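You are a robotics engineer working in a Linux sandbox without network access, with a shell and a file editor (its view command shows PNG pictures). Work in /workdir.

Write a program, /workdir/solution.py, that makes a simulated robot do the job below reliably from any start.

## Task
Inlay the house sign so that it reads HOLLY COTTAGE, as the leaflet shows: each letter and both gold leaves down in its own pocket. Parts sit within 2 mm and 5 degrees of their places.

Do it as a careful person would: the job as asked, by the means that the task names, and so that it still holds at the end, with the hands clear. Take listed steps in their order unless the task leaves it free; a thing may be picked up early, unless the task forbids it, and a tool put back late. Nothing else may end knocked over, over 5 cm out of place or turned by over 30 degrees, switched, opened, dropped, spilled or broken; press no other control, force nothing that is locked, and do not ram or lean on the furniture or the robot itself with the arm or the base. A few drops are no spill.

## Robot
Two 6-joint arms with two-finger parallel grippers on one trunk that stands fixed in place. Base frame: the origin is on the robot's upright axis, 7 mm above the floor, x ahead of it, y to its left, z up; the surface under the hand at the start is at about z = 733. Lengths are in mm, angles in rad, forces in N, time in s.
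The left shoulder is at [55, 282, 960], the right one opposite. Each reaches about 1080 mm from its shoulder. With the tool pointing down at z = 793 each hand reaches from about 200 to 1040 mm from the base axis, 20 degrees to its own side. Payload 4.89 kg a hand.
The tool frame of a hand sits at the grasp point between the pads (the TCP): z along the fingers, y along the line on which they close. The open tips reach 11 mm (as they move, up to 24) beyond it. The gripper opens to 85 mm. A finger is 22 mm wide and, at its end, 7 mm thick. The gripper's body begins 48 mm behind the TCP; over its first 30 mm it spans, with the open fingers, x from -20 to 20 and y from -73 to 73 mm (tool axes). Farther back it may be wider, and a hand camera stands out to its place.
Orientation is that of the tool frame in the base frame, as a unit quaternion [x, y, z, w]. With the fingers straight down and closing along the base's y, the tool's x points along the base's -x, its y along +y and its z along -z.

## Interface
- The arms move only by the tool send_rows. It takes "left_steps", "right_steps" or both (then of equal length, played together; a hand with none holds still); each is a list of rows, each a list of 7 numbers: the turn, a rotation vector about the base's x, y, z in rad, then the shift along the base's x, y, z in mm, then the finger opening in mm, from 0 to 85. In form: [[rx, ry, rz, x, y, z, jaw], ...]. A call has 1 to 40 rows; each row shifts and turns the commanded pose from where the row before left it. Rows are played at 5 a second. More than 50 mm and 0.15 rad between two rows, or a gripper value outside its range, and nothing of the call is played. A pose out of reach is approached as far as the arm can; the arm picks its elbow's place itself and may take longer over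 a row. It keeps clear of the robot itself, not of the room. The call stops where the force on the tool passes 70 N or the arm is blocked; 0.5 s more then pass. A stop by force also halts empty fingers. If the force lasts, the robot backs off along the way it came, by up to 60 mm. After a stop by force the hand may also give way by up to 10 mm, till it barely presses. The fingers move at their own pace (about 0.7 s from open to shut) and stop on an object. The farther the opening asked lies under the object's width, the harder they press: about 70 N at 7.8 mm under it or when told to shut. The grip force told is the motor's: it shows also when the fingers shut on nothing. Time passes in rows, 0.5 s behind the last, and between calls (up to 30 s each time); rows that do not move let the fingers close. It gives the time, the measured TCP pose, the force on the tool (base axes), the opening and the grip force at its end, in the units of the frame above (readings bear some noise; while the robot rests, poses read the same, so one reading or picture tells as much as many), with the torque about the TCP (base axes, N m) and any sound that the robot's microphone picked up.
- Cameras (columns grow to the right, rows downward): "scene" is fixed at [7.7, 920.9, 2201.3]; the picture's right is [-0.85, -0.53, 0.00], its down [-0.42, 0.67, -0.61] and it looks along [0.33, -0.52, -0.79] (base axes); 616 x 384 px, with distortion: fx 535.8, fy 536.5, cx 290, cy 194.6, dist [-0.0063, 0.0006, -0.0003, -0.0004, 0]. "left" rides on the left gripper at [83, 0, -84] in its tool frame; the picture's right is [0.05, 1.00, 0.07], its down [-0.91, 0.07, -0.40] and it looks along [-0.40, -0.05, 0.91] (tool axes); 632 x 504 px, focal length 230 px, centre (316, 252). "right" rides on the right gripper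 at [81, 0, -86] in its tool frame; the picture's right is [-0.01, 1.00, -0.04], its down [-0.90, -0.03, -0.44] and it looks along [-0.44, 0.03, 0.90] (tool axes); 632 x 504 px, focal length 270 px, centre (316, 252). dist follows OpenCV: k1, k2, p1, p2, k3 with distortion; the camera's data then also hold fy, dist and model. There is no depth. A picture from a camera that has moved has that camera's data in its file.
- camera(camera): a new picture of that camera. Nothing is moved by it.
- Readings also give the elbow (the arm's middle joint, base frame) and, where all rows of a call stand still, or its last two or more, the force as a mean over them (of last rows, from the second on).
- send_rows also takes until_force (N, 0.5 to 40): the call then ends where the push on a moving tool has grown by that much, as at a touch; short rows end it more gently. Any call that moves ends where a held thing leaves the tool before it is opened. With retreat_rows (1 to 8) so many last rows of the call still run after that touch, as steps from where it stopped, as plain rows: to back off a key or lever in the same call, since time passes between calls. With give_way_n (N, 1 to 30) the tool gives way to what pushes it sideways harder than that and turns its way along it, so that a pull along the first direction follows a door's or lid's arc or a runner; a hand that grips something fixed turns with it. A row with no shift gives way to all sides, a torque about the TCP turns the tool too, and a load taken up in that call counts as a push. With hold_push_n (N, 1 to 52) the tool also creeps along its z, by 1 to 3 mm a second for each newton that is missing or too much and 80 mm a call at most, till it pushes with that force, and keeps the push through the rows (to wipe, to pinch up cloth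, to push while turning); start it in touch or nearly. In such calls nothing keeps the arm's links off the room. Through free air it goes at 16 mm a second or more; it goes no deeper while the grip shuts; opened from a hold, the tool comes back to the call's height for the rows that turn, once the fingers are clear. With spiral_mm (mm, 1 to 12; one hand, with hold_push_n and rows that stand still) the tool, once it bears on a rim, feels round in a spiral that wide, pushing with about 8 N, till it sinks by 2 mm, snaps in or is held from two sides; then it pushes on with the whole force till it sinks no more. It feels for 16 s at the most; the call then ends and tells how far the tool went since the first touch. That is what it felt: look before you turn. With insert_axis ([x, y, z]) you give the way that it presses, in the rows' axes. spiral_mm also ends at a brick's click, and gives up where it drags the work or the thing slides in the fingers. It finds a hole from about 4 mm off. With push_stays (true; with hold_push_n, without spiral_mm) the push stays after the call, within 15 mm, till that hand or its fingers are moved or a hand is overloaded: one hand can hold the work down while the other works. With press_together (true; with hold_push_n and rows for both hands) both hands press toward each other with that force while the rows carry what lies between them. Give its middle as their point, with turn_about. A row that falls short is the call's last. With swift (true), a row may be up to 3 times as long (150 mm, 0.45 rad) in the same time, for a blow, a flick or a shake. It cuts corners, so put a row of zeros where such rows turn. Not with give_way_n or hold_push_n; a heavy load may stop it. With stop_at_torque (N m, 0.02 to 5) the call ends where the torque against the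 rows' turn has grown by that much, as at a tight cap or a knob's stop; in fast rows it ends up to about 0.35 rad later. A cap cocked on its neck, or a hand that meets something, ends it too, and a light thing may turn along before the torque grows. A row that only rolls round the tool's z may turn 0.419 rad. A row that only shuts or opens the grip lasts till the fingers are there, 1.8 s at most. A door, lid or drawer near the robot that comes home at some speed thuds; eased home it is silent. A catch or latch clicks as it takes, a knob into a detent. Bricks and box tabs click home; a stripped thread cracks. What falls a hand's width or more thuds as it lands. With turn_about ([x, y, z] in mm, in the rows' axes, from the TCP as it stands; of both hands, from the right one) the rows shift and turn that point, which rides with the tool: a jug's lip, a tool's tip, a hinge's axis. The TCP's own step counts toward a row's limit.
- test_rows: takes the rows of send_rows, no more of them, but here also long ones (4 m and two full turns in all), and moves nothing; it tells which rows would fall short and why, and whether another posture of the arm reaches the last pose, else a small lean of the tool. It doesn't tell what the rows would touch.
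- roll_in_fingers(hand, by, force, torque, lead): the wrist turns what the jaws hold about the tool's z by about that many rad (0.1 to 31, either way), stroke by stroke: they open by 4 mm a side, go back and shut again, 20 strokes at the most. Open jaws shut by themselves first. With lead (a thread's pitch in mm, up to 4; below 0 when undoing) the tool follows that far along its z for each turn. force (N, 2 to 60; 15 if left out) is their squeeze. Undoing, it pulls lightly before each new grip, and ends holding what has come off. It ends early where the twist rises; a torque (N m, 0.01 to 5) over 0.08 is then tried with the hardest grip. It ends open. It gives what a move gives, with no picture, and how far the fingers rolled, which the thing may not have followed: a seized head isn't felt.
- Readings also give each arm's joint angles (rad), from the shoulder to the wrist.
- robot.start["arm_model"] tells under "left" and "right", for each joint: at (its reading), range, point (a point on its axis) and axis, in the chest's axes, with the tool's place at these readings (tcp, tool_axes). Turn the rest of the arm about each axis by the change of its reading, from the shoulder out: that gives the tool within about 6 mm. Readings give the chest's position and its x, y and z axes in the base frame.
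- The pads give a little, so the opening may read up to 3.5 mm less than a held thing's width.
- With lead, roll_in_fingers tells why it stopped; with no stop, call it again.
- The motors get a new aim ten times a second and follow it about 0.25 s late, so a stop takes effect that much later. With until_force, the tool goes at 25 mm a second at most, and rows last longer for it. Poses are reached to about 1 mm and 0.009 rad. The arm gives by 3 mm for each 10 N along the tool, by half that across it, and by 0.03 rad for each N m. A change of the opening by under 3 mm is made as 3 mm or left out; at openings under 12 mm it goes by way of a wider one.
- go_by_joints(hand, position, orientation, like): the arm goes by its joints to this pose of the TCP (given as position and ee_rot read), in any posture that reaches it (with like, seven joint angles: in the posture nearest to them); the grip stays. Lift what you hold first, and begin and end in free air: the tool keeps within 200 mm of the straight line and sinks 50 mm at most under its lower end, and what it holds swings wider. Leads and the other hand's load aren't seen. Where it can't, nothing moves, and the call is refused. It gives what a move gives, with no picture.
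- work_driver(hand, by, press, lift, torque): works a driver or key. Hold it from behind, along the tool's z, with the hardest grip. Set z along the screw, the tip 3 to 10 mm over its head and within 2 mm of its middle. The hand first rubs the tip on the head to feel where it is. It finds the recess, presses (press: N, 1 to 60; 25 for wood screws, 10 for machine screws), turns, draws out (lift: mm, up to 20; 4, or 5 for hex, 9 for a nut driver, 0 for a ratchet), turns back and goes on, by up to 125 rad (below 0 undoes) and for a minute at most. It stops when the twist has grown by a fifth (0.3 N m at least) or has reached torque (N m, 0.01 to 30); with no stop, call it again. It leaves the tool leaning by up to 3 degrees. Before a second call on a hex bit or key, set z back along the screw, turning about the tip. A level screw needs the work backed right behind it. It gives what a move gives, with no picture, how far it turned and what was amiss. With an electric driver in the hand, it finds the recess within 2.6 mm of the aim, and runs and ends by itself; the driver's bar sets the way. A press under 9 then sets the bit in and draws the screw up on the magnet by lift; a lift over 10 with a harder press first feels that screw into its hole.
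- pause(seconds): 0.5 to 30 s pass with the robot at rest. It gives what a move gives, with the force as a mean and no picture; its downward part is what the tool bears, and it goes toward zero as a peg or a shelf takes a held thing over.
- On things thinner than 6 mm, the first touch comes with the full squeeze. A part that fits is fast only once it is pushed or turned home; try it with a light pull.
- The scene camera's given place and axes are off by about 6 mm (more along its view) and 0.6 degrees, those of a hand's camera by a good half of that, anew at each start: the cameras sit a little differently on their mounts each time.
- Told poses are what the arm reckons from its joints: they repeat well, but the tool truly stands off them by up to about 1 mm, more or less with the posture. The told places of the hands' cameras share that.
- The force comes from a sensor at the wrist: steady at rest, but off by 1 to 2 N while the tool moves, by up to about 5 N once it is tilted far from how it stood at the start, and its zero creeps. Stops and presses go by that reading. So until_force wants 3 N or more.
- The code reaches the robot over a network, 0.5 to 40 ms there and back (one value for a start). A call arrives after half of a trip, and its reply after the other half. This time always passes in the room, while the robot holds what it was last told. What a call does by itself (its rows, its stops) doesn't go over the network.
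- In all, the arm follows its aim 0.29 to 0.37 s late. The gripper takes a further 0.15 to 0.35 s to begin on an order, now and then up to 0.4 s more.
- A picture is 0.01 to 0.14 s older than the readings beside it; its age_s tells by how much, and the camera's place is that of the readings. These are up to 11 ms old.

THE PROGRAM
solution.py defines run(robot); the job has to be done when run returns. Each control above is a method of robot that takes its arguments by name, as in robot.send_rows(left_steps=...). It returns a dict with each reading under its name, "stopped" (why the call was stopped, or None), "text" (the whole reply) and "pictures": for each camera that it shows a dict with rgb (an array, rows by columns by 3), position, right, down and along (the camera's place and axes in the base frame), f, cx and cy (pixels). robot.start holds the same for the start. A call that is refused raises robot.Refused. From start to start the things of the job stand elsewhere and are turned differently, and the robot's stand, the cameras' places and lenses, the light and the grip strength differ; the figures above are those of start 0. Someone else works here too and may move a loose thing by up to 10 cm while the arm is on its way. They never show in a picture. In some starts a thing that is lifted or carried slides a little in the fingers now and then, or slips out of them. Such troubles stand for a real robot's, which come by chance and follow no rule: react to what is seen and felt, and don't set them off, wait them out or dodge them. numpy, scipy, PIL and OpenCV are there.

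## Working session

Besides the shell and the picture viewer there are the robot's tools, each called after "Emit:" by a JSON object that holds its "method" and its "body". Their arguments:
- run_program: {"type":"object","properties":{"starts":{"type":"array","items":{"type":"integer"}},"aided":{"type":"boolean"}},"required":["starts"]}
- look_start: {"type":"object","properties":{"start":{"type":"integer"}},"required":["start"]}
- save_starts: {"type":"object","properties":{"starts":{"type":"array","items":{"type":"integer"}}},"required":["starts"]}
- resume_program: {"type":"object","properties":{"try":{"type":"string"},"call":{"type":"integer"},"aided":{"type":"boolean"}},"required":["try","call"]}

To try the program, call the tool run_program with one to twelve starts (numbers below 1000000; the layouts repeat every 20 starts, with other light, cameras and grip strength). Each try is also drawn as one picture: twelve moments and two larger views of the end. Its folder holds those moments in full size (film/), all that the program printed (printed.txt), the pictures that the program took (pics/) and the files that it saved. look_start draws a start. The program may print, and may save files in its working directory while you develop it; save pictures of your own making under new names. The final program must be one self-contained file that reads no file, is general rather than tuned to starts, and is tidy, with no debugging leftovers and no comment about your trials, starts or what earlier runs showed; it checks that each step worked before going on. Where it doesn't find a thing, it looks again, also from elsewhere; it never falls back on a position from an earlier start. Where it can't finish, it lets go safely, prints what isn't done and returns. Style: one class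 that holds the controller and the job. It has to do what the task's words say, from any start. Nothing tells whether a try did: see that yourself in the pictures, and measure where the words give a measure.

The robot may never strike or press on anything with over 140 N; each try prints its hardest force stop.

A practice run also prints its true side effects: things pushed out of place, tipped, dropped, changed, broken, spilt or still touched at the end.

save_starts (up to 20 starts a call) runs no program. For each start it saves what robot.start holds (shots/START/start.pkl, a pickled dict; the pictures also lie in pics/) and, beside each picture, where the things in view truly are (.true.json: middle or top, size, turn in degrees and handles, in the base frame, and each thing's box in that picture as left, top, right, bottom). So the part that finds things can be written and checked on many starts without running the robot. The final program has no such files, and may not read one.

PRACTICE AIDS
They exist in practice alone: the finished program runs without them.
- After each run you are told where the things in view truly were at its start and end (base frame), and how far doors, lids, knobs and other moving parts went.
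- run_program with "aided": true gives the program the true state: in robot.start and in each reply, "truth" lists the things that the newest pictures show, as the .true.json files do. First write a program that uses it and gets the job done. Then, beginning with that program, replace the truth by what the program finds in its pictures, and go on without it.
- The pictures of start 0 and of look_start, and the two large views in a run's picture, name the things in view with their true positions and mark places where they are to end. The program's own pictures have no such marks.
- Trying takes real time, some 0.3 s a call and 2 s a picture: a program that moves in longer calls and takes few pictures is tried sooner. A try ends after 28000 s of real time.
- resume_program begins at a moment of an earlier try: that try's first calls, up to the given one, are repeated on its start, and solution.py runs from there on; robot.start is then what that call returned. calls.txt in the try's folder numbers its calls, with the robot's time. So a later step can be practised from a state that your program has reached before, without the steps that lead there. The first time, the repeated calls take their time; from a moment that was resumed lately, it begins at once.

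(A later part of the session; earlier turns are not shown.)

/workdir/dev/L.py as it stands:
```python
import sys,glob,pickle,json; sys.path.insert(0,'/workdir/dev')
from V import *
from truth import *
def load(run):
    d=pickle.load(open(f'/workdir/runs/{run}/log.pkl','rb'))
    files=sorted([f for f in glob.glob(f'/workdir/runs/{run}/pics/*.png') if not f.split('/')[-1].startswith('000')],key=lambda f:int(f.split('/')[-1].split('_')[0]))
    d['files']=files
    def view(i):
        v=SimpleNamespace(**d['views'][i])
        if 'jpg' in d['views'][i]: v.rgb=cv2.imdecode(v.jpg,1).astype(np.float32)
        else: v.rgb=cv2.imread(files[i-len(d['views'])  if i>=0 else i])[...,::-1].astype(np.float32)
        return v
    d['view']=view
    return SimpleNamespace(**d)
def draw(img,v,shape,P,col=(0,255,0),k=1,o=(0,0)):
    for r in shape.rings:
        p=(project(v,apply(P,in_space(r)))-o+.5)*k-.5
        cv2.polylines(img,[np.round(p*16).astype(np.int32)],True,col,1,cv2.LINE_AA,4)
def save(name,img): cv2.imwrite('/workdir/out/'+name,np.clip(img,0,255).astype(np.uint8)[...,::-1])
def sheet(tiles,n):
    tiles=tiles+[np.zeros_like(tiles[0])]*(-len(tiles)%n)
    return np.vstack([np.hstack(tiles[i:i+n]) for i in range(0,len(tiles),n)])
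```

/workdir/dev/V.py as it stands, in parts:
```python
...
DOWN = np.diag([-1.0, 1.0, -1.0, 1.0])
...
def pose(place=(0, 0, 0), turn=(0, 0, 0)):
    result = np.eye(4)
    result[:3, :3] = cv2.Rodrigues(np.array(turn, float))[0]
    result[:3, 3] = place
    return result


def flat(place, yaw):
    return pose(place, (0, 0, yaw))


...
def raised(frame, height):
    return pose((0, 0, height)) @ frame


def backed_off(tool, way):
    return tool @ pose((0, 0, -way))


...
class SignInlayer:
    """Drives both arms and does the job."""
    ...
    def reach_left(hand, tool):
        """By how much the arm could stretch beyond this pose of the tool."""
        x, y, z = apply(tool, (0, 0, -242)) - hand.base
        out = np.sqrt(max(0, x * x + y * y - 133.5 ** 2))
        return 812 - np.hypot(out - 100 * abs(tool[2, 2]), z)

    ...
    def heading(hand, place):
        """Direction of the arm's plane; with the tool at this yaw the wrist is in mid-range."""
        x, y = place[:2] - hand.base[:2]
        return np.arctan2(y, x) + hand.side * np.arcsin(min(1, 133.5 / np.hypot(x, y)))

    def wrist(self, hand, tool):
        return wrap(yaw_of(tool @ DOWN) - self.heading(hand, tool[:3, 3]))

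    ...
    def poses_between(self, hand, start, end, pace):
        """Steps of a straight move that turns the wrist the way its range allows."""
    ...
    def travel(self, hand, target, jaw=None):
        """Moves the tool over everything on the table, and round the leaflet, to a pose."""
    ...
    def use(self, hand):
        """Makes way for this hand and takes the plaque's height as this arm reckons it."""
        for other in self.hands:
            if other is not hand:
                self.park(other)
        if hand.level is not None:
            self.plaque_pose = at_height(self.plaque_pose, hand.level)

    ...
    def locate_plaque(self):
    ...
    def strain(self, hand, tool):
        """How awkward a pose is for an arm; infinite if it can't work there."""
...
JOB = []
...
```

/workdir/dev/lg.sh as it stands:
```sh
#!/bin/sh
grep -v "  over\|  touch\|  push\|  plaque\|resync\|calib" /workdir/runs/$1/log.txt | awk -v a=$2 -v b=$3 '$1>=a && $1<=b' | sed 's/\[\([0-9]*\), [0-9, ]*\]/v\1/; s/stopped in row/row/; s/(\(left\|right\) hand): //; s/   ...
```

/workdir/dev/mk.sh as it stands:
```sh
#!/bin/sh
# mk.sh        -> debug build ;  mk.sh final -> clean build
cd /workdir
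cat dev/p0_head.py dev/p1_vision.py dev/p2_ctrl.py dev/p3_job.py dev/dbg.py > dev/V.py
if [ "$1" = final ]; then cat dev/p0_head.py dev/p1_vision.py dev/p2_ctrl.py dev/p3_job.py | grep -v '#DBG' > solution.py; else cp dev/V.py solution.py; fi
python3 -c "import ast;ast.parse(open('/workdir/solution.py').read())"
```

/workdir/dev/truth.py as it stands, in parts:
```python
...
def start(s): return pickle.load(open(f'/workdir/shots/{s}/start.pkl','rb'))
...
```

```bash
cd /workdir; cat dev/p3_job.py
```

```text
    # ------------------------------------------------------------------------------ planning

    def strain(self, hand, tool):
        """How awkward a pose is for an arm; infinite if it can't work there."""
        reach = min(self.reach_left(hand, raised(tool, lift)) for lift in (0, TRAVEL_HEIGHT))
        tilt, gap = tilt_of(tool), self.leaflet_gap(tool)
        wrist = abs(self.wrist(hand, tool)) + 0.3 * tilt ** 2
        lowest = min(apply(tool, BODY_BALLS[:, :3])[:, 2] - BODY_BALLS[:, 3])
        if reach < 8 or wrist > WRIST_RANGE or gap < -15 or lowest < self.plaque_pose[2, 3]:
            return np.inf
        inward = -tool[:3, 2] @ flat((0, 0, 0), self.heading(hand, tool[:3, 3]))[:3, 0]
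        failures = sum(2 + (other is hand) for other, failed in self.setbacks
                       if distance(failed, tool) < 15 and abs(failed[:3, 1] @ tool[:3, 1]) > 0.97)
        excess = ((40 - reach) / 15, wrist - 2.5, wrist / 20, (15 - gap) / 4, 5 * (inward - 0.3),
                  15 * (abs(tool[2, 1]) - 0.2), 15 * (tilt - 0.46), failures)
        return sum(max(0, amount) for amount in excess)

    def options(self, part, place, rooms):
        """The ways for a hand to grip or let go of a part, given grasps and the fingers' room."""
        options = []
        for (grasp, room), hand in product(rooms, self.hands):
            tool = place @ grasp.tool
            cost = self.strain(hand, tool) if room > 2 else np.inf
            cost += (grasp.cost - (part.examiner is hand)) / 2 + max(0, 6 - room) + 0.2 * hand.parked
            options.append(SimpleNamespace(hand=hand, part=part, grasp=grasp, tool=tool,
                                           jaw=grasp.width + room, cost=cost))
        return options

    def inlaying_options(self, part, place):
        others = [other for other in self.parts + self.inlaid() if other is not part]
        rims = np.vstack([apply(self.plaque_pose, along_outline([self.plaque.rim], 2, 0)[0])]
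                         + [apply(other.pose, other.shape.rim) for other in others])
        obstacles = rims[norm(rims - place[:3, 3], axis=1) < 60]
        return self.options(part, place, [(grasp, min(8, finger_room(place, grasp, obstacles)))
                                          for grasp in inlaying_grasps(part.shape)])

    def free_spots(self):
        """Bare places on the table where a part can be laid down, the handiest first."""
        room = CHART_STEP * cv2.distanceTransform(self.bare.astype(np.uint8), cv2.DIST_L2, 5)
        patches = cv2.connectedComponents((room > 15).astype(np.uint8))[1]
        around = filled([(widened(self.plaque_rim(), 60) - CHART_LOW) / CHART_STEP], room.shape)
        roomy = (room > 48) & np.isin(patches, patches[around > 0])
        spots = [spot for spot in self.ground[::8, ::8][roomy[::8, ::8]]
                 if 370 < spot[0] < 800 and self.plaque_gap(spot) > 55
                 and all(norm(spot - part.pose[:2, 3]) > 80 for part in self.parts)]
        return sorted(spots, key=lambda spot: norm(spot - (500, 0)))[:20]

    def lay_down_plan(self, take, then=None):
        """Where to lay a part down so that the option given as then can be used on it next."""
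        places = [flat((*spot, self.table_height()), yaw) @ take.grasp.rest
                  for spot in self.free_spots() for yaw in np.radians(np.arange(0, 360, 45))]
        costs = [sum(self.strain(way.hand, place @ way.grasp.tool) for way in (take, then) if way)
                 + index / 200 for index, place in enumerate(places)]
        for index in np.argsort(costs)[:np.isfinite(costs).sum()]:
            tool = slid_out(raised(places[index], 4) @ take.grasp.tool)
            if free_play(tool, take.grasp.width, self.heights(tool[:3, 3], take.part)) >= 3:
                give = SimpleNamespace(place=places[index], jaw=take.grasp.width + 5)
                cost = take.cost + (then.cost if then else 20) + costs[index] + 5
                return [SimpleNamespace(take=take, give=give, action=self.lay_down, cost=cost)]
        return []

    def righting_plans(self, part):
        """Carries that take a tumbled or hemmed-in part to a free place."""
        heights = self.heights(part.pose[:3, 3], part)
        rooms = [(grasp, free_play(part.pose @ grasp.tool, grasp.width, heights))
                 for grasp in righting_grasps(part.shape) + pinch_grasps(part)]
        takes = sorted(self.options(part, part.pose, rooms), key=lambda take: take.cost)
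        return [plan for take in takes[:6] for plan in self.lay_down_plan(take)]

    def inlaying_plans(self, part, pocket):
        """Carries that bring a part on: into the pocket, down for a new grip, or to make room."""
        places = part.pose, self.seat(pocket)
        takes, gives = (self.inlaying_options(part, place) for place in places)
        plans = [SimpleNamespace(take=take, give=give, pocket=pocket, action=self.insert,
                                 cost=take.cost + give.cost) for take, give in zip(takes, gives)]
        if cheapest(plans).cost > 5:
            plans += self.lay_down_plan(cheapest(takes), cheapest(gives))
        if cheapest(plans).cost > 20:
            for other in self.parts:
                if other is not part and min(distance(other.pose, at) for at in places) < 70:
                    plans += self.righting_plans(other)
        if cheapest(takes).cost > 20:
            plans += self.righting_plans(part)
        return plans

    def plan(self, pocket):
        """The best next carry, or None; an awkward part is set right before all else."""
        plans = [plan for part in self.awkward()
                 for plan in self.righting_plans(part) if plan.cost < np.inf]
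        plans = plans or [plan for part in self.loose(pocket.kind) if not part.awkward
                          for plan in self.inlaying_plans(part, pocket) if plan.cost < np.inf]
        note_plan(cheapest(plans))  #DBG
        return cheapest(plans)

    # ------------------------------------------------------------------------------ handling

    def forget(self, part):
        self.parts = [other for other in self.parts if other is not part]

    def examine(self, take):
        """Looks at a part and its neighbours from above."""
        hand, part = take.hand, take.part
        middle, yaw = part.pose[:3, 3], yaw_of(take.tool @ DOWN)
        doubts = self.doubts(part)
        aside = flat((0, 0, 0), 2.4 * doubts)[:3, 0] * 40 * (doubts > 0)
        self.travel(hand, self.viewpoint(hand, middle + aside, 165, yaw), OPEN)
        view = self.look(hand)
        self.forget(part)
        if self.plaque_gap(middle) < 0 and not self.track_plaque(view, [part]):
            self.review_plaque(hand)
        low = self.levels(middle)[0]
        found = self.scan(hand, view, [low] + [middle] * int(middle[2] > low[2] + 5), 135)
        for fit in found:
            if distance(fit.pose, part.pose) < 40 and not fit.awkward:
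                fit.examiner = hand
        if all(fit.kind != part.kind for fit in found):
            dbg('  PHANTOM')  #DBG
            self.recover(hand, part)

    def examine_awkward(self, take):
        """Looks at a part from all sides."""
        self.forget(take.part)
        known = len(self.parts)
        self.hunt(take.hand, middle_of(take.part), take.part, 45)
        if len(self.parts) == known:
            self.recover(take.hand, take.part)

    def measure(self, view, part):
        """Pose of a lying part from a close picture together with the one from above."""
        close = fit_part([view], part.shape, part.pose, LYING, (6, 4, 3, 2))
        ways = [close.pose] + [close.pose @ HALF_TURN] * (part.kind in NEARLY_SYMMETRIC)
        above = reconciled(part.views[0], part.pose[:3, 3], view, close.pose[:3, 3])
        fits = [fit_part([view, above], part.shape, way, COCKED) for way in ways]
        fit = max(fits, key=lambda fit: fit.quality)
        dbg('  measure', view.n, fmt(offset(part.pose, fit.pose)), 'tilt', np.degrees(tilt_of(fit.pose)), 'h', fit.pose[2, 3] - self.table_height() - part.shape.thickness, close.quality, np.array([f.quality for f in fits]))  #DBG
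        if tilt_of(fit.pose) < 0.045:
            fit = fit_part(fit.views, part.shape, levelled(fit.pose), LEVEL, (2, 1.5))
        return fit if min(fit.quality, close.quality) > 0.7 else None

    def confirm(self, hand, part):
        """Takes a last look at a part; tells whether it is to be gripped as planned."""
        view = self.look(hand)
        for pocket in self.plaque.pockets:
            if pocket.kind == part.kind and distance(self.seat(pocket), part.pose) < 5:
                pocket.filled = self.shows_seated([view, part.views[0]], pocket)
                if pocket.filled:
                    self.forget(part)
                    return False
        if part.awkward:
            return True
        fit = self.measure(view, part)
        if fit is None:
            dbg('  MEASURE FAILED')  #DBG
            self.doubt(part)
            part.awkward = self.doubts(part) > 2
            return False
        change, part.pose = offset(part.pose, fit.pose), fit.pose
        if tilt_of(part.pose) > 0.35:
            dbg('  STEEP')  #DBG
            part.examiner, part.awkward = None, True
        return not part.awkward and norm(change[:2]) < 5 and norm(change[3:]) < 0.2

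    def pick(self, take):
        """Grips a part; gives its pose in the tool's frame, or None."""
        hand, part, grasp = take.hand, take.part, take.grasp
        hover = backed_off(grasp.tool, HOVER_HEIGHT)
        if not self.travel(hand, part.pose @ hover, take.jaw if part.awkward else VIEWING_JAW):
            self.setbacks.append((hand, part.pose @ grasp.tool))
            return None
        if not self.confirm(hand, part):
            return None
        part.examiner = None
        self.move(hand, part.pose @ hover, jaw=take.jaw, rest=4)
        self.move(hand, part.pose @ grasp.tool, pace=5, until_force=6)
        if norm(offset(part.pose @ grasp.tool, self.tool(hand))[:3]) < 4:
            self.set_jaw(hand, max(0, grasp.width - SQUEEZE))
            dbg('  grip', grasp.width, self.width(hand), self.state[hand.name + '_grasp_force'], self.state[hand.name + '_ft_force'])  #DBG
            if abs(self.width(hand) - grasp.width) < (4.5 if part.awkward else 2.5):
                self.forget(part)
                miss = offset(part.pose @ grasp.tool, self.tool(hand))
                return pose(-miss[:3] * (1, 0, 1)) @ inv(grasp.tool)
        dbg('  PICK FAILED', fmt(offset(part.pose @ grasp.tool, self.tool(hand))), self.state['stopped'])  #DBG
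        self.setbacks.append((hand, part.pose @ grasp.tool))
        self.doubt(part)
        self.let_go(hand, take.jaw)
        self.review_plaque(hand)
        return None

    def let_go(self, hand, jaw):
        """Takes the push off, opens the fingers a little and withdraws."""
        if hand.aim[2, 3] < self.tool(hand)[2, 3] - 0.7:
            self.move(hand, at_height(hand.aim, self.tool(hand)[2, 3]))
        self.set_jaw(hand, jaw)
        self.move(hand, backed_off(hand.aim, 22))
        self.move(hand, raised(hand.aim, 14 + 30 * abs(hand.aim[2, 1])), jaw=VIEWING_JAW, rest=3)
        self.settle(hand)

    def lose(self, hand, part, grip):
        """Looks for a part that has left the fingers."""
        dbg('  LOST', part.kind, hand.aim[:3, 3], self.width(hand), (self.state['stopped'] or '')[:60])  #DBG
        part.pose = hand.aim @ grip
        self.move(hand, raised(hand.aim, 45))
        self.recover(hand, part)

    def lay_down(self, plan):
        """Carries a part to a free place, lowers it till it touches the table and lets go."""
        hand, part, give = plan.take.hand, plan.take.part, plan.give
        grip = self.pick(plan.take)
        if grip is None:
            return
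        lowest = apply(hand.aim @ grip, part.shape.body)[:, 2].min() - self.table_height()
        self.move(hand, raised(hand.aim, max(25, 55 - lowest)), pace=20)
        if self.holds(hand):
            self.travel(hand, raised(give.place, 55) @ inv(grip))
        if self.holds(hand):
            self.move(hand, raised(give.place, 14) @ inv(grip), pace=20)
        if not self.holds(hand):
            return self.lose(hand, part, grip)
        self.move(hand, raised(hand.aim, -20), pace=4, until_force=5)
        part.pose = self.tool(hand) @ grip
        dbg('  laid', fmt(offset(give.place, part.pose)), (self.state['stopped'] or '')[:40])  #DBG
        part.awkward = part.pose[2, 2] < 0.5
        if not part.awkward:
            part.pose = at_height(levelled(part.pose), self.table_height() + part.shape.thickness)
        self.parts.append(part)
        if abs(hand.aim[2, 1]) > 0.5:
            self.move(hand, raised(hand.aim, 2.5))
            self.set_jaw(hand, give.jaw)
            self.move(hand, slid_out(hand.aim), pace=4)
        self.let_go(hand, give.jaw)

    def lower(self, hand, grip, target):
        """Steers the held part to just over a place on the plaque's top and lets it touch."""
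        over = raised(target, 2) @ inv(grip)
        if hand.aim[2, 3] < over[2, 3] + 6:
            self.move(hand, at_height(hand.aim, over[2, 3] + 1.5), over)
        else:
            self.move(hand, at_height(over, hand.aim[2, 3] - 4))
            if not self.move(hand, over, pace=5, until_force=5):
                return
        for _ in range(4):
            part = self.tool(hand) @ grip
            miss, turn = (target - part)[:2, 3], wrap(yaw_of(target) - yaw_of(part))
            dbg('  over', np.r_[miss, np.degrees(turn), np.degrees(tilt_of(part)), (part - target)[2, 3]])  #DBG
            if norm(miss) < 0.25 and abs(turn) < 0.006:
                break
            self.move(hand, flat(part[:3, 3] + in_space(0.8 * miss), 0.8 * turn)
                      @ pose(-part[:3, 3]) @ hand.aim)
        self.move(hand, raised(hand.aim, -13), pace=1.5, until_force=5)

    def height(self, hand, grip, pocket):
        """How far the held part is above its seat."""
        return (self.tool(hand) @ grip - self.seat(pocket))[2, 3]

    def press(self, hand, **options):
        self.send(hand, [[0] * 6 + [hand.jaw]] * 8, hold_push_n=9, insert_axis=[0, 0, -1],
                  **options)

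    def feel_in(self, hand, grip, pocket):
        """Tries the held part at and close around its pocket; tells whether it has sunk in."""
        depth = POCKET_DEPTH * self.plaque.scale
        axes = flat((0, 0, 0), yaw_of(hand.aim @ DOWN))
        for ahead, aside, turn in TRIAL_OFFSETS:
            target = pose(apply(axes, (ahead, aside, depth))) @ self.seat(pocket)
            self.lower(hand, grip, target @ flat((0, 0, 0), turn))
            dbg('  touch', apply(inv(axes), (self.tool(hand) @ grip - self.seat(pocket))[:3, 3]), ahead, aside, turn)  #DBG
            if 1.8 < self.height(hand, grip, pocket) < depth + 2.5 and self.holds(hand):
                self.press(hand)
                dbg('  push', apply(inv(axes), (self.tool(hand) @ grip - self.seat(pocket))[:3, 3]), self.state[hand.name + '_ft_force'])  #DBG
            if not (depth / 2 < self.height(hand, grip, pocket) < depth + 2.5 and self.holds(hand)):
                break
        else:
            self.lower(hand, grip, raised(self.seat(pocket), depth))
            self.press(hand, spiral_mm=2.5)
            dbg('  SPIRAL', (self.tool(hand) @ grip - self.seat(pocket))[:3, 3], self.state['stopped'])  #DBG
        return self.height(hand, grip, pocket) < depth / 2 and self.holds(hand)

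    def insert(self, plan):
        """Carries a part to its pocket, feels it in, lets go and checks how it sits."""
        take, give, pocket = plan.take, plan.give, plan.pocket
        hand, shape = take.hand, pocket.shape
        depth = POCKET_DEPTH * self.plaque.scale
        grip = self.pick(take)
        if grip is None:
            return
        if test_drop(self, take, grip, pocket): return  #DBG
        for _ in range(4):
            self.travel(hand, raised(self.seat(pocket), 32) @ inv(grip))
            if not self.holds(hand):
                return self.lose(hand, take.part, grip)
            view = self.look(hand)
            held = fit_held_part(view, shape, view.tool @ grip)
            slid = norm(offset(view.tool @ grip, held.pose)[:3]) > 1.6
            dbg('  SLID' if slid else '  held', view.n, fmt(offset(view.tool @ grip, held.pose)), held.quality, self.width(hand))  #DBG
            grip = inv(view.tool) @ held.pose
            if not self.track_plaque(view, [held]):
                dbg('  REVIEW')  #DBG
                self.review_plaque(hand)
            elif slid:
                # One picture leaves the part's distance open; a touch beside the pocket settles it.
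                self.lower(hand, grip, pose(2.2 * view.tool[:3, 1]) @ raised(self.seat(pocket), depth))
                rise = depth - self.height(hand, grip, pocket)
                dbg('  probe', rise)  #DBG
                if abs(rise) < 6:
                    grip = inv(view.tool) @ along_sight(view, held.pose, rise)
            elif self.feel_in(hand, grip, pocket):
                break
            else: dbg('  RETRY')  #DBG
        else:
            self.setbacks.append((hand, self.seat(pocket) @ take.grasp.tool))
            self.travel(hand, raised(self.seat(pocket), 32) @ inv(grip))
            self.lower(hand, grip, raised(self.seat(pocket), depth))
        self.let_go(hand, give.jaw)
        view = self.look(hand)
        self.note_seating(pocket, self.track_plaque(view, [self.part_in(pocket)])
                          and self.shows_seated([view], pocket))

    def note_seating(self, pocket, seated):
        """Books a pocket as filled, or else its part as lying loose on it."""
        pocket.filled = seated
        self.parts = [part for part in self.parts
                      if part.kind != pocket.kind or distance(part.pose, self.seat(pocket)) > 5]
        if not seated:
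            dbg('  UNSEATED', pocket.kind)  #DBG
            self.parts.append(self.part_in(pocket))

    def shows_seated(self, views, pocket):
        """Whether pictures show a part level, at full depth and squarely in this pocket."""
        seat = self.seat(pocket)
        fit = free = fit_part(views, pocket.shape, seat, COCKED, (6, 4, 3, 2, 1.5))
        if len(views) == 1:
            fit = fit_part(views, pocket.shape, seat, IN_PLANE, (3, 2, 1.5))
        miss = offset(seat, fit.pose)
        dbg('  seat', fmt(miss), fit.quality, free.quality, len(views))  #DBG
        return (fit.quality > max(0.65, free.quality - 0.08) and norm(miss[:2]) < 1.5
                and abs(miss[2]) < 1.8 and norm(miss[3:]) < 0.07)

    # ------------------------------------------------------------------------------ the job

    def prepare(self):
        """Finds the plaque, the leaflet and the parts."""
        self.locate_plaque()
        for hand in self.hands:
            self.calibrate(hand)
        self.locate_leaflet()
        scale = self.plaque.scale
        self.templates = part_templates([part_shape(kind, scale) for kind in OUTLINES]
                                        + [part_shape(kind, scale, True) for kind in ONE_SIDED])
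        for hand, (ahead, aside) in product(self.hands[::-1], SURVEY_PLACES):
            self.survey(hand, self.plaque_pose[:3, 3] + (ahead, aside * hand.side, 0))
        dbg('PARTS', ''.join(sorted(p.kind[0] for p in self.parts)))  #DBG

    def inlay(self, pocket):
        if not pocket.filled: dbg('==', pocket.kind)  #DBG
        for _ in range(30):
            if pocket.filled or not self.find(pocket.kind):
                return
            plan = self.plan(pocket)
            if plan is None:
                return
            take = plan.take
            self.use(take.hand)
            if take.part.examiner is take.hand:
                plan.action(plan)
            elif take.part.awkward:
                self.examine_awkward(take)
            else:
                self.examine(take)

    def inspect(self):
        """Checks every pocket once more, from two places above the plaque."""
        hand = min(self.hands, key=lambda hand: hand.parked)
        self.review_plaque(hand)
        across = yaw_of(self.plaque_pose) + np.pi / 2 - self.heading(hand, self.plaque_pose[:3, 3])
        views = [self.look_at(hand, apply(self.plaque_pose, (x, BETWEEN_ROWS, 0)), 215,
                              wrap(2 * across) / 2) for x in (-45, 45)]
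        for pocket in self.plaque.pockets:
            outline = apply(self.seat(pocket), pocket.shape.points)
            showing = [view for view in views if in_sight(view, outline).mean() > 0.9]
            if showing and self.shows_seated(showing, pocket) != pocket.filled:
                self.note_seating(pocket, not pocket.filled)

    def withdraw(self):
        """Sets down whatever is still held and takes the hands out of the way."""
        for hand in self.hands:
            if self.holds(hand):
                drop = hand.aim[2, 3] - self.table_height()
                self.move(hand, raised(hand.aim, -drop), pace=5, until_force=5)
                self.let_go(hand, min(OPEN, self.width(hand) + 6))
        for hand in self.hands:
            self.park(hand)

    def missing(self):
        if self.plaque is None:
            return [kind for row in STEPS for kind, *_ in row]
        return [pocket.kind for pocket in self.plaque.pockets if not pocket.filled]

    def work(self):
        try:
            self.prepare()
            for _ in range(3):
                for pocket in self.plaque.pockets:
                    self.inlay(pocket)
                self.inspect()
                if not self.missing():
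                    break
        except (RuntimeError, self.robot.Refused) as trouble:
            print("Stopped:", trouble)
        self.withdraw()
        missing = self.missing()
        print("Not inlaid: " + ", ".join(missing) if missing else "All parts are in their pockets.")


def run(robot):
    SignInlayer(robot).work()
```

```bash
cd /workdir; sh dev/lg.sh 016_start122 340 410 300
```

```text
 353 hunt 1 L 45 v38 [485. -84.1 14.9] tilt 89 0.72 elsewhere 0.33
 353 plan left L [491. -90.] lay_down 44.48 tilt 1 rest 38 room 14 g 8.50
 382 grip 16.04 16.00 27.60 [-0.2, 0.0, 1.3]
 387 BLOCKED left [-3.44 1.6 2.44 0.04 0. 0.07] time_s: 387.4 left_position: [375.7, -69.8, 818.7] left_ee_rot: [0.376, 0.825, 0.396, 0.147] left_ft_force: [-2.0, 2.1, 3.6] left_torque: [-0.44, 0.1, -0.33] le [375.7 -69.8 818.7]
 390 laid [-0.24 0.73 0.02 0.07 0.1 -0.3 ] row 5 the force 
 394 BLOCKED left [-0.25 11.23 14.96 0. -0.01 -0. ] time_s: 394.5 left_position: [365.2, -75.8, 765.9] left_ee_rot: [0.344, 0.83, 0.405, 0.171] left_ft_force: [-2.2, 2.5, 3.8] left_torque: [-0.48, 0.12, -0.39] le [365.2 -75.8 765.9]
 397 BLOCKED left [ 0. -0.08 22.06 -0. 0. 0. ] time_s: 396.7 left_position: [365.2, -75.8, 765.8] left_ee_rot: [0.344, 0.83, 0.405, 0.171] left_ft_force: [-2.1, 2.7, 3.8] left_torque: [-0.5, 0.12, -0.4] left [365.2 -75.8 765.8]
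 398 BLOCKED left [ -0.38 -26.39 21.76 0. 0. -0. ] time_s: 398.2 left_position: [366.3, -75.5, 769.3] left_ee_rot: [0.343, 0.831, 0.404, 0.171] left_ft_force: [0.4, 4.9, 11.0] left_torque: [-0.57, 0.19, -0.4] le [366.3 -75.5 769.3]
 398 plan left L [399. -60.] insert 0.08 tilt 0 rest 0 room 8 g 0.00
 400 BLOCKED left [ 25.8 -12.52 64.9 -0.71 0.7 -1.46] time_s: 399.8 left_position: [365.4, -75.6, 768.7] left_ee_rot: [0.343, 0.831, 0.403, 0.172] left_ft_force: [-0.6, 4.1, 8.5] left_torque: [-0.48, 0.11, -0.36] l [365.4 -75.6 768.7]
 400 scan 44 L(387,-72,17|0.94,0.41)
 400 plan left L [387. -72.] insert -0.92 tilt 0 rest 0 room 8 g 0.00
 402 BLOCKED left [-24.6 -13.72 22.31 -0.72 0.69 -1.44] time_s: 402.3 left_position: [364.1, -76.3, 768.3] left_ee_rot: [0.342, 0.832, 0.402, 0.17] left_ft_force: [-4.6, 0.9, 7.6] left_torque: [-0.55, 0.23, -0.46] le [364.1 -76.3 768.3]
 402 plan left L [387. -72.] insert 2.08 tilt 0 rest 0 room 8 g 3.00
 403 BLOCKED left [ 21.7 -27.86 24.58 -0.91 -0.02 0.02] time_s: 403.2 left_position: [364.1, -76.3, 768.3] left_ee_rot: [0.342, 0.832, 0.402, 0.17] left_ft_force: [-4.3, 0.8, 7.3] left_torque: [-0.54, 0.23, -0.42] le [364.1 -76.3 768.3]
 403 plan left L [387. -72.] insert 2.08 tilt 0 rest 0 room 8 g 0.00
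 404 BLOCKED left [-24.6 -13.72 22.31 -0.72 0.69 -1.44] time_s: 404.2 left_position: [364.1, -76.3, 768.3] left_ee_rot: [0.342, 0.832, 0.402, 0.17] left_ft_force: [-4.4, 0.8, 7.6] left_torque: [-0.56, 0.22, -0.43] le [364.1 -76.3 768.3]
 404 plan right L [387. -72.] insert 4.53 tilt 0 rest 0 room 8 g 0.00
 405 BLOCKED left [ 0.47 -47.13 37.13 -0. 0. -0. ] time_s: 405.1 left_position: [364.1, -76.3, 768.3] left_ee_rot: [0.342, 0.832, 0.402, 0.17] left_ft_force: [-4.5, 0.8, 7.6] left_torque: [-0.55, 0.23, -0.43] le [364.1 -76.3 768.3]
 406 BLOCKED left [ -4.2 -626.2 231.6 -0.85 -0.36 0.73] time_s: 406.0 left_position: [364.1, -76.3, 768.3] left_ee_rot: [0.342, 0.832, 0.402, 0.17] left_ft_force: [-4.2, 0.8, 7.5] left_torque: [-0.55, 0.24, -0.42] le [364.1 -76.3 768.3]
 407 BLOCKED right [ 418.6 -310.81 -166.11 -0.01 -0. 0.81] time_s: 407.1 left_position: [364.1, -76.3, 768.3] left_ee_rot: [0.342, 0.832, 0.402, 0.17] left_ft_force: [-4.3, 1.0, 7.3] left_torque: [-0.55, 0.23, -0.42] le [ 360.1 -550.3 998.5]
 407 scan 45 
 407 PHANTOM
 409 BLOCKED right [ 318.16 -398.11 -125.24 -0.01 -0. 0.53] time_s: 408.6 left_position: [364.1, -76.3, 768.3] left_ee_rot: [0.342, 0.832, 0.402, 0.17] left_ft_force: [-4.5, 0.9, 7.5] left_torque: [-0.55, 0.22, -0.43] le [ 360.1 -550.3 998.6]
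 409 scan 46 T(511,-218,18|0.99,0.71)
```

```bash
cd /workdir; ls runs/016_start122 runs/016_start122/film; head -c 1500 runs/016_start122/calls.txt; echo; awk '{print}' runs/016_start122/calls.txt | grep -n "38[0-9]\.\|39[0-9]\.\|40[0-9]\." | head -40 | cut -c1-260; tail -c 1500 runs/016_start122/printed.txt
```

```text
runs/016_start122:
calls.txt
film
film.png
log.pkl
log.txt
pics
printed.txt
solution.py

runs/016_start122/film:
00_0s.png
01_26s.png
02_49s.png
03_81s.png
04_112s.png
05_146s.png
06_178s.png
07_222s.png
08_280s.png
09_376s.png
10_441s.png
11_550s.png
1 1.9 s send_rows
2 5.2 s send_rows
3 8.1 s send_rows
4 8.1 s camera
5 12.3 s send_rows
6 12.3 s camera
7 16.6 s send_rows
8 16.6 s camera
9 20.8 s send_rows
10 20.8 s camera
11 26.3 s send_rows
12 29.2 s send_rows
13 30.3 s send_rows
14 34.2 s send_rows
15 34.2 s camera
16 35.3 s send_rows
17 39.6 s send_rows
18 44.3 s send_rows
19 44.3 s camera
20 48.5 s send_rows
21 48.6 s camera
22 52.8 s send_rows
23 52.8 s camera
24 57.0 s send_rows
25 57.1 s camera
26 61.3 s send_rows
27 64.7 s send_rows
28 65.8 s send_rows
29 68.8 s send_rows
30 68.9 s camera
31 73.2 s send_rows
32 73.3 s camera
33 77.4 s send_rows
34 77.5 s camera
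35 81.1 s send_rows
36 84.8 s send_rows
37 87.5 s send_rows
38 87.5 s camera
39 92.2 s send_rows
40 92.2 s camera
41 98.3 s send_rows
42 98.3 s camera
43 103.5 s send_rows
44 103.5 s camera
45 105.3 s send_rows
46 107.2 s send_rows
47 108.9 s send_rows
48 112.4 s send_rows
49 112.4 s camera
50 113.5 s send_rows
51 115.2 s send_rows
52 116.0 s send_rows
53 116.9 s send_rows
54 117.8 s send_rows
55 118.7 s send_rows
56 120.8 s send_rows
57 122.5 s send_rows
58 123.3 s send_rows
59 124.8 s send_rows
60 124.9 s camera
61 128.2 s send_rows
62 128.2 s camera
63 132.1 s send_rows
64 132.1 s camera
65 133.8 s send_rows
66 135.7 s send_rows
67 137.4 s send_rows
68 145.9 s send_rows
69 147.8 s send_rows
70 148.7 s send_rows
71 154.8 s send_rows
72 154.8 s camera
73 162.3 s send_rows
74 162.3 s camera
75 168.1 s send_rows
76 168.2 s camera
77 169.9 s send_rows
78 171.
168:168 381.6 s send_rows
169:169 382.9 s send_rows
170:170 387.4 s send_rows
171:171 388.7 s send_rows
172:172 390.4 s send_rows
173:173 391.3 s send_rows
174:174 393.0 s send_rows
175:175 394.5 s send_rows
176:176 395.8 s send_rows
177:177 396.7 s send_rows
178:178 398.2 s send_rows
179:179 399.8 s send_rows
180:180 399.9 s camera
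181:181 402.3 s send_rows
182:182 403.2 s send_rows
183:183 404.2 s send_rows
184:184 405.1 s send_rows
185:185 406.0 s send_rows
186:186 407.1 s send_rows
187:187 407.1 s camera
188:188 408.6 s send_rows
189:189 408.6 s camera
ROP_TEST else 1600) or sum(l.split()[1].isupper() for l in LOG) > (60 if DROP_TEST else 30): raise KeyError("watchdog")
                                                                                                                                    ^^^^^^^^^^^^^^^^^^^^^^^^^^
KeyError: 'watchdog'

148:LOST 250:LOST 256:MIRRORED 387:BLOCKED 394:BLOCKED 397:BLOCKED 398:BLOCKED 400:BLOCKED 402:BLOCKED 403:BLOCKED 404:BLOCKED 405:BLOCKED 406:BLOCKED 407:BLOCKED 407:PHANTOM 409:BLOCKED 411:BLOCKED 414:BLOCKED 415:BLOCKED 416:BLOCKED 417:BLOCKED 418:BLOCKED 436:BLOCKED 437:BLOCKED 438:BLOCKED 440:BLOCKED 441:BLOCKED 456:BLOCKED 459:BLOCKED 464:BLOCKED 465:BLOCKED 466:BLOCKED 466:BLOCKED 467:BLOCKED 474:BLOCKED 476:BLOCKED 478:BLOCKED 478:BLOCKED 479:BLOCKED 480:BLOCKED 481:BLOCKED 499:BLOCKED 500:BLOCKED 501:BLOCKED 502:BLOCKED 502:BLOCKED 520:BLOCKED 522:BLOCKED 522:BLOCKED 525:BLOCKED 526:BLOCKED 527:BLOCKED 528:BLOCKED 529:BLOCKED 542:BLOCKED 544:BLOCKED 546:BLOCKED 548:BLOCKED 549:BLOCKED 550:BLOCKED 550:CRASH
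sim 549.9 real 556 cpu 156 pics 86
```

```bash
cd /workdir; cat > solution.py <<'E'
import numpy as np
def run(robot):
    print(robot.start['text'][:1500])
    r=robot.test_rows(left_steps=[[0,0,0,0,0,20,30]]*3)
    print('TEST', r['text'][:900], [k for k in r])
    r=robot.send_rows(left_steps=[[0,0,0,0,0,20,21]]*3)
    print(r['text'][:1500], r['stopped'])
    r=robot.camera(camera='scene')
E
```

```text
(no output)
```

Emit:
{"method": "resume_program", "body": {"try": "016_start122", "call": 175}}

```text
start 122: the program ran to its end; ended at 395 s after 3 calls; force stops 0; side effects: holly l3 is still touched; picture: runs/017_start122/film.png
truly, at the start (base frame, mm): house sign plaque middle [634.0, 45.0, 744.0], turned -18.0 degrees; letter h inlay middle [562.0, 387.0, 741.0], turned -83.0 degrees; letter o inlay middle [707.0, 265.0, 746.0], turned -92.0 degrees; letter l inlay middle [737.0, 366.0, 746.0], turned -120.0 degrees; letter l inlay middle [753.0, -407.0, 746.0], turned -68.0 degrees; letter y inlay middle [623.0, 277.0, 746.0], turned -71.0 degrees; letter c inlay middle [820.0, -304.0, 746.0], turned -86.0 degrees; letter o inlay middle [685.0, -394.0, 746.0], turned 100.0 degrees; letter t inlay middle [764.0, -317.0, 746.0], turned 124.0 degrees; letter t inlay middle [512.0, -216.0, 741.0], turned -138.0 degrees; letter a inlay middle [771.0, 209.0, 746.0], turned -23.0 degrees; letter g inlay middle [544.0, -325.0, 741.0], turned -100.0 degrees; letter e inlay middle [676.0, 322.0, 746.0], turned -130.0 degrees; holly leaf inlay middle [763.0, 287.0, 746.0], turned -161.0 degrees; holly leaf inlay middle [794.0, -426.0, 746.0], turned -65.0 degrees; first letter board middle [716.0, 300.0, 738.0], turned -104.0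 degrees
truly, at the end (base frame, mm): house sign plaque middle [634.0, 45.0, 744.0], turned -18.0 degrees; letter h inlay middle [567.0, 97.0, 759.0], turned -18.0 degrees; letter o inlay middle [609.0, 83.0, 759.0], turned -17.0 degrees; letter l inlay middle [649.0, 71.0, 759.0], turned -18.0 degrees; letter l inlay middle [391.0, -68.0, 747.0], turned -133.0 degrees; letter y inlay middle [623.0, 277.0, 746.0], turned -71.0 degrees; letter c inlay middle [820.0, -304.0, 746.0], turned -86.0 degrees; letter o inlay middle [685.0, -394.0, 746.0], turned 100.0 degrees; letter t inlay middle [764.0, -317.0, 746.0], turned 124.0 degrees; letter t inlay middle [512.0, -216.0, 741.0], turned -138.0 degrees; letter a inlay middle [771.0, 209.0, 746.0], turned -23.0 degrees; letter g inlay middle [544.0, -325.0, 741.0], turned -100.0 degrees; letter e inlay middle [676.0, 322.0, 746.0], turned -130.0 degrees; holly leaf inlay middle [763.0, 287.0, 746.0], turned -161.0 degrees; holly leaf inlay middle [794.0, -426.0, 746.0], turned -65.0 degrees; blue t-shirt middle [578.0, -779.0, 773.0], its own corners (two of the hem, then the upper outer ends) [[586.0, -661.0, 734.0], [597.0, -790.0, 734.0], [472.0, -681.0, 735.0], [647.0, -705.0, 734.0]], the middle of its top edge [557.0, -913.0, 738.0], 13% lying open
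time_s: 394.5
left_position: [365.2, -76.0, 766.0]
left_ee_rot: [0.344, 0.83, 0.405, 0.171]
left_ft_force: [-2.2, 2.5, 3.8]
left_torque: [-0.48, 0.12, -0.39]
left_width: 21.2
left_grasp_force: 0.0
left_joint angles: [1.101, 0.792, 0.0, 1.681, 2.1, 2.423, 0.487]
left_elbow: [190.0, 147.0, 1258.9]
left hand out of reach, approached as far as the arm can: row 4 (row 4: the arm would meet the other arm; short by 4.0 mm and 0.0 rad)
right_position: [360.2, -550.4, 998.6]
right_ee_rot: [-0.001, 1.0, 0.003, 0.0]
right_ft_force: [-0.3, 0.0, 0.1]
right_torque: [0.01, -0.05, -0.01]
right_width: 85.1
right_grasp_force: 0.1
right_joint angles: [-0.833, -0.433, 0.0, 2.274, 1.838, 1.569, -0.836]
right_elbow: [-54.8, -283.0, 1346.0]
left joints allow a turn about the tool's z of: [3.491, -2.443]
chest position: [-0.1, -0.1, 959.9]
chest axes: [[1.0, 0.0, 0.0], [0.0, 1.0, 0.0], [0.0, 0.0, 1.0]]
TEST left hand would fall short: row 1, 2, 3 (row 1: the arm would meet the other arm; short by 20.0 mm and 0.0 rad; no clear posture reaches the last pose from here; it does with the tool turned by [-0.192, 0.192, 0.0] rad about the base axes) ['stopped', 'text', 'left hand would fall short', 'pictures']
time_s: 395.4
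left_position: [365.2, -76.0, 765.9]
left_ee_rot: [0.344, 0.83, 0.405, 0.171]
left_ft_force: [-2.3, 2.7, 3.9]
left_torque: [-0.51, 0.11, -0.41]
left_width: 21.2
left_grasp_force: 0.1
left_joint angles: [1.101, 0.792, 0.0, 1.681, 2.1, 2.423, 0.487]
left_elbow: [190.0, 147.0, 1258.9]
left hand out of reach, approached as far as the arm can: row 1 (row 1: the arm would meet the other arm; short by 20.0 mm and 0.0 rad)
right_position: [360.2, -550.4, 998.6]
right_ee_rot: [-0.001, 1.0, 0.003, 0.0]
right_ft_force: [-0.2, 0.2, 0.1]
right_torque: [-0.02, -0.04, -0.01]
right_width: 85.1
right_grasp_force: 0.1
right_joint angles: [-0.833, -0.433, 0.0, 2.274, 1.838, 1.569, -0.836]
right_elbow: [-54.8, -283.0, 1346.0]
left joints allow a turn about the tool's z of: [3.491, -2.443]
chest position: [-0.1, -0.1, 959.9]
chest axes: [[1.0, 0.0, 0.0], [0.0, 1.0, 0.0], [0.0, 0.0, 1.0]] None
```

```bash
cd /workdir; sh dev/mk.sh; sh dev/lg.sh 016_start118 255 300 220; echo; sh dev/lg.sh 016_start118 590 800 260
```

```text
 278 PICK FAILED [ 1.49 0.69 -10.88 -0.28 0.2 -0.57] row 6 the force on the tool changed by as much as was asked; the commanded pose now lies on the row's line, as far along as the tool got
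 289 plan right L [ 661. -196.] lay_down 44.70 tilt 54 rest 96 room 14 g 22.30

 590 held 71 [ 0.08 -0.35 0. -0. -0. 0.61] 0.81 41.60
 603 seat [-0.27 -0.54 0. 0. 0.01 -0.11] 0.96 0.97 1
 603 == O
 603 plan right O [ 725. -405.] insert 0.41 tilt 0 rest 0 room 8 g 0.00
 613 scan 73 O(725,-405,22|0.96,0.92)
 613 plan right O [ 725. -405.] insert -0.99 tilt 2 rest 0 room 8 g 0.00
 616 measure 74 [ 0.01 0.26 -0.55 -0.68 1.52 0.32] tilt 0.12 h 6.15 0.96 [0.95]
 621 grip 42.09 41.90 80.10 [0.4, 0.0, 0.6]
 630 testdrop O [705.34 -53.76 826.92] 29.51
 630 LOST O [705.11 -53.89 826.85] 67.70 
 637 scan 75 O(742,-189,15|0.97,0.90)
 637 plan right O [ 742. -189.] insert 0.02 tilt 1 rest 0 room 8 g 0.00
 643 scan 76 O(742,-189,15|0.97,0.91) E(794,-252,22|0.92,0.79)
 643 plan right O [ 742. -189.] insert -0.98 tilt 2 rest 0 room 8 g 0.00
 646 measure 77 [ 0.09 0.34 0.23 -0.93 1.32 0.35] tilt 0.34 h 0.31 0.96 [0.95]
 651 BLOCKED right [-0.5 0.68 -5.3 0.01 -0. 0. ] row 2 the force on the tool passed its limit at 70 N (the readings are from after the stop); the commanded pose is now the measured one [ 742.3 -188.9 775.3]
 651 grip 42.09 32.30 0.90 [0.4, -0.3, 3.2]
 651 PICK FAILED [-0.5 0.68 -8.63 0.44 -0.17 0.09] row 2 the force on the tool passed its limit at 70 N (the readings are from after the stop); the commanded pose is now the measured one
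 657 plan right O [ 742. -189.] insert 3.02 tilt 0 rest 0 room 8 g 0.00
 660 scan 79 O(738,-201,16|0.94,0.84)
 660 plan right O [ 738. -201.] insert 2.02 tilt 1 rest 0 room 8 g 0.00
 663 measure 80 [ 0. -0.04 -0.13 -0.13 0.53 -0.01] tilt 0.51 h 0.23 0.95 [0.94]
 668 BLOCKED right [-0.55 0.73 -5.4 0. -0. 0. ] row 1 the force on the tool passed its limit at 70 N (the readings are from after the stop); the commanded pose is now the measured one [ 738.8 -200. 775.6]
 668 grip 42.09 32.30 1.00 [0.9, 0.2, 0.6]
 668 PICK FAILED [-0.55 0.73 -8.99 0.09 -0.24 0.02] row 1 the force on the tool passed its limit at 70 N (the readings are from after the stop); the commanded pose is now the measured one
 675 plan right O [ 738. -201.] insert 4.02 tilt 0 rest 0 room 8 g 4.00
 678 scan 82 O(739,-205,15|0.96,0.87) E(795,-253,21|0.95,0.81)
 678 plan right O [ 739. -205.] insert 2.02 tilt 2 rest 0 room 8 g 0.00
 681 measure 83 [ 0.01 -0.21 -0.59 -0.43 2.24 0.74] tilt 0.85 h -0.55 0.96 [0.95]
 685 PICK FAILED [-0.39 -0. -4.01 0.13 0.12 0.03] row 6 the force on the tool changed by as much as was asked; the commanded pose now lies on the row's line, as far along as the tool got
 691 plan right O [ 740. -205.] insert 4.02 tilt 0 rest 0 room 8 g 4.00
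 694 scan 85 O(739,-205,15|0.95,0.85) E(795,-253,21|0.93,0.83)
 694 plan right O [ 739. -205.] insert 3.02 tilt 2 rest 0 room 8 g 4.00
 697 measure 86 [-0. -0.37 -0.35 -0.61 1.87 0.54] tilt 0.61 h -0.26 0.95 [0.94]
 700 PICK FAILED [-0.27 0.28 -4.14 0.22 0.25 0.04] row 6 the force on the tool changed by as much as was asked; the commanded pose now lies on the row's line, as far along as the tool got
 706 plan right O [ 739. -204.] insert 4.05 tilt 0 rest 0 room 8 g 4.00
 710 scan 88 O(739,-205,16|0.94,0.86) E(795,-253,21|0.95,0.75)
 710 plan right O [ 739. -205.] insert 3.05 tilt 1 rest 0 room 8 g 4.00
 713 measure 89 [ 0.07 -0.09 -0.27 0.45 1.06 0.03] tilt 0.21 h 0.06 0.94 [0.94]
 718 BLOCKED right [-1.14 0.5 -5.5 -0. 0. 0. ] row 2 the held thing left the tool; the commanded pose is now the measured one [ 740.6 -204.8 775.5]
 718 grip 42.42 32.00 0.10 [0.1, -0.2, 0.7]
 718 PICK FAILED [-1.14 0.5 -9.08 -0.05 0.25 0.11] row 2 the held thing left the tool; the commanded pose is now the measured one
 724 plan right O [ 739. -205.] lay_down 5.17 tilt 0 rest 0 room 8 g 0.00
 728 scan 91 E(798,-251,21|0.95,0.85) L(855,-259,27|0.91,0.41,t19)
 728 PHANTOM
 732 scan 92 A(867,-264,23|0.95,0.78) leaf(872,-344,22|0.97,0.72) E(797,-250,22|0.93,0.78)
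 740 scan 93 E(798,-251,22|0.95,0.80)
 762 hunt 3 O 130 v94 [ 734.2 -199.8 7.5] tilt 0 0.73 elsewhere 0.31
 762 plan right O [ 734. -200.] lay_down 24.60 tilt 0 rest 0 room 14 g 0.00
 798 grip 37.01 37.00 80.60 [0.3, 0.0, 0.9]
```

```bash
cd /workdir; cat dev/crop.py; python3 dev/crop.py 016_start118 110 2 76:742,-189 77:742,-189 82:739,-205 83:739,-205
```

```text
from L import *
# crop.py RUN half k  id:x,y,z ...
R=load(sys.argv[1]); half=int(sys.argv[2]); k=float(sys.argv[3]); tiles=[]
for a in sys.argv[4:]:
    i,p=a.split(':'); v=R.view(int(i)); p=np.array(p.split(','),float)
    if len(p)==2: p=np.r_[p,v.plaque_pose[2,3]]
    c=project(v,p)
    img=cv2.resize(cv2.getRectSubPix(v.rgb.astype(np.uint8),(2*half,2*half),(float(c[0]),float(c[1]))),None,fx=k,fy=k,interpolation=cv2.INTER_CUBIC)
    cv2.putText(img,i,(4,14),0,.5,(255,0,0)); tiles.append(img)
save('a.png',sheet(tiles,min(4,len(tiles))))
```

View /workdir/out/a.png

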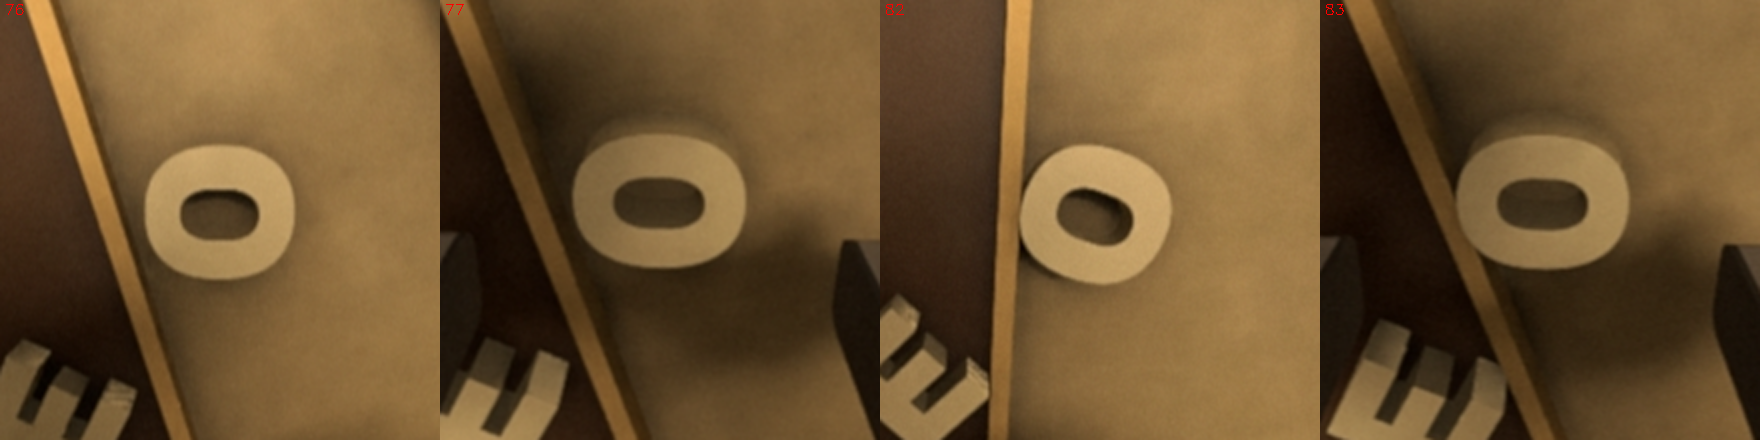

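```bash
cd /workdir; cat dev/V.py > solution.py; cat >> solution.py <<'E'

def run(robot):
    job = SignInlayer(robot); JOB[:] = [job]
    job.locate_plaque()
    rng = np.random.default_rng(1); out = []
    for hand in job.hands:
        job.use(hand)
        job.travel(hand, flat((600, 100*hand.side, 860), 0) @ DOWN)
        n = 0
        while n < 700:
            a = rng.uniform(0, 1.25); d = rng.uniform(0, 6.28)
            tool = flat((rng.uniform(340, 950) if n % 2 else rng.uniform(340, 600), rng.uniform(-520, 520), 760), rng.uniform(-3.14, 3.14)) @ DOWN @ pose(turn=(a*np.cos(d), a*np.sin(d), 0))
            s = job.strain(hand, tool)
            if not np.isfinite(s): continue
            n += 1
            path = job.poses_between(hand, hand.aim, raised(tool, 100), 45)
            path = path[::-1][::2][::-1] + [tool, backed_off(tool, 30), raised(backed_off(tool, 30), 60)]
            rows = [[float(v) for v in [*Rotation.from_matrix(b[:3, :3] @ a_[:3, :3].T).as_rotvec(), *(b - a_)[:3, 3], 60]] for a_, b in zip([hand.aim] + path, path)]
            try:
                r = robot.test_rows(**{hand.name + '_steps': rows})
                txt = r.get(hand.name + ' hand would fall short')
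            except robot.Refused as e:
                txt = 'REFUSED ' + str(e)
            out.append((hand.name, tool, s, len(rows), txt, job.wrist(hand, tool), job.reach_left(hand, tool), job.heading(hand, tool[:3, 3])))
    pickle.dump(out, open('feas.pkl', 'wb'))
    print(sum(o[4] is not None for o in out), len(out), r['text'][:200])
E
```

```text
(no output)
```

Emit:
{"method": "resume_program", "body": {"try": "016_start122", "call": 0}}

```text
refused: call: 1 to 274 in that try
```

Emit:
{"method": "run_program", "body": {"starts": [122], "aided": true}}

```text
start 122: the program ran to its end; ended at 56 s after 1406 calls; force stops 0; side effects: none; picture: runs/018_start122/film.png
truly, at the start (base frame, mm): house sign plaque middle [634.0, 45.0, 744.0], turned -18.0 degrees; letter h inlay middle [562.0, 387.0, 741.0], turned -83.0 degrees; letter o inlay middle [707.0, 265.0, 746.0], turned -92.0 degrees; letter l inlay middle [737.0, 366.0, 746.0], turned -120.0 degrees; letter l inlay middle [753.0, -407.0, 746.0], turned -68.0 degrees; letter y inlay middle [623.0, 277.0, 746.0], turned -71.0 degrees; letter c inlay middle [820.0, -304.0, 746.0], turned -86.0 degrees; letter o inlay middle [685.0, -394.0, 746.0], turned 100.0 degrees; letter t inlay middle [764.0, -317.0, 746.0], turned 124.0 degrees; letter t inlay middle [512.0, -216.0, 741.0], turned -138.0 degrees; letter a inlay middle [771.0, 209.0, 746.0], turned -23.0 degrees; letter g inlay middle [544.0, -325.0, 741.0], turned -100.0 degrees; letter e inlay middle [676.0, 322.0, 746.0], turned -130.0 degrees; holly leaf inlay middle [763.0, 287.0, 746.0], turned -161.0 degrees; holly leaf inlay middle [794.0, -426.0, 746.0], turned -65.0 degrees; first letter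 board middle [716.0, 300.0, 738.0], turned -104.0 degrees
truly, at the end (base frame, mm): house sign plaque middle [634.0, 45.0, 744.0], turned -18.0 degrees; letter h inlay middle [562.0, 387.0, 741.0], turned -83.0 degrees; letter o inlay middle [707.0, 265.0, 746.0], turned -92.0 degrees; letter l inlay middle [737.0, 366.0, 746.0], turned -120.0 degrees; letter l inlay middle [753.0, -407.0, 746.0], turned -68.0 degrees; letter y inlay middle [623.0, 277.0, 746.0], turned -71.0 degrees; letter c inlay middle [820.0, -304.0, 746.0], turned -86.0 degrees; letter o inlay middle [685.0, -394.0, 746.0], turned 100.0 degrees; letter t inlay middle [764.0, -317.0, 746.0], turned 124.0 degrees; letter t inlay middle [512.0, -216.0, 741.0], turned -138.0 degrees; letter a inlay middle [771.0, 209.0, 746.0], turned -23.0 degrees; letter g inlay middle [544.0, -325.0, 741.0], turned -100.0 degrees; letter e inlay middle [676.0, 322.0, 746.0], turned -130.0 degrees; holly leaf inlay middle [763.0, 287.0, 746.0], turned -161.0 degrees; holly leaf inlay middle [794.0, -426.0, 746.0], turned -65.0 degrees; yellow cloth middle [501.0, 669.0, 752.0], its own corners [[596.0, 721.0, 733.0], [495.0, 684.0, 733.0], [379.0, 596.0, 733.0], [513.0, 768.0, 733.0]], 28% lying open
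80 1400 every row is in reach
```

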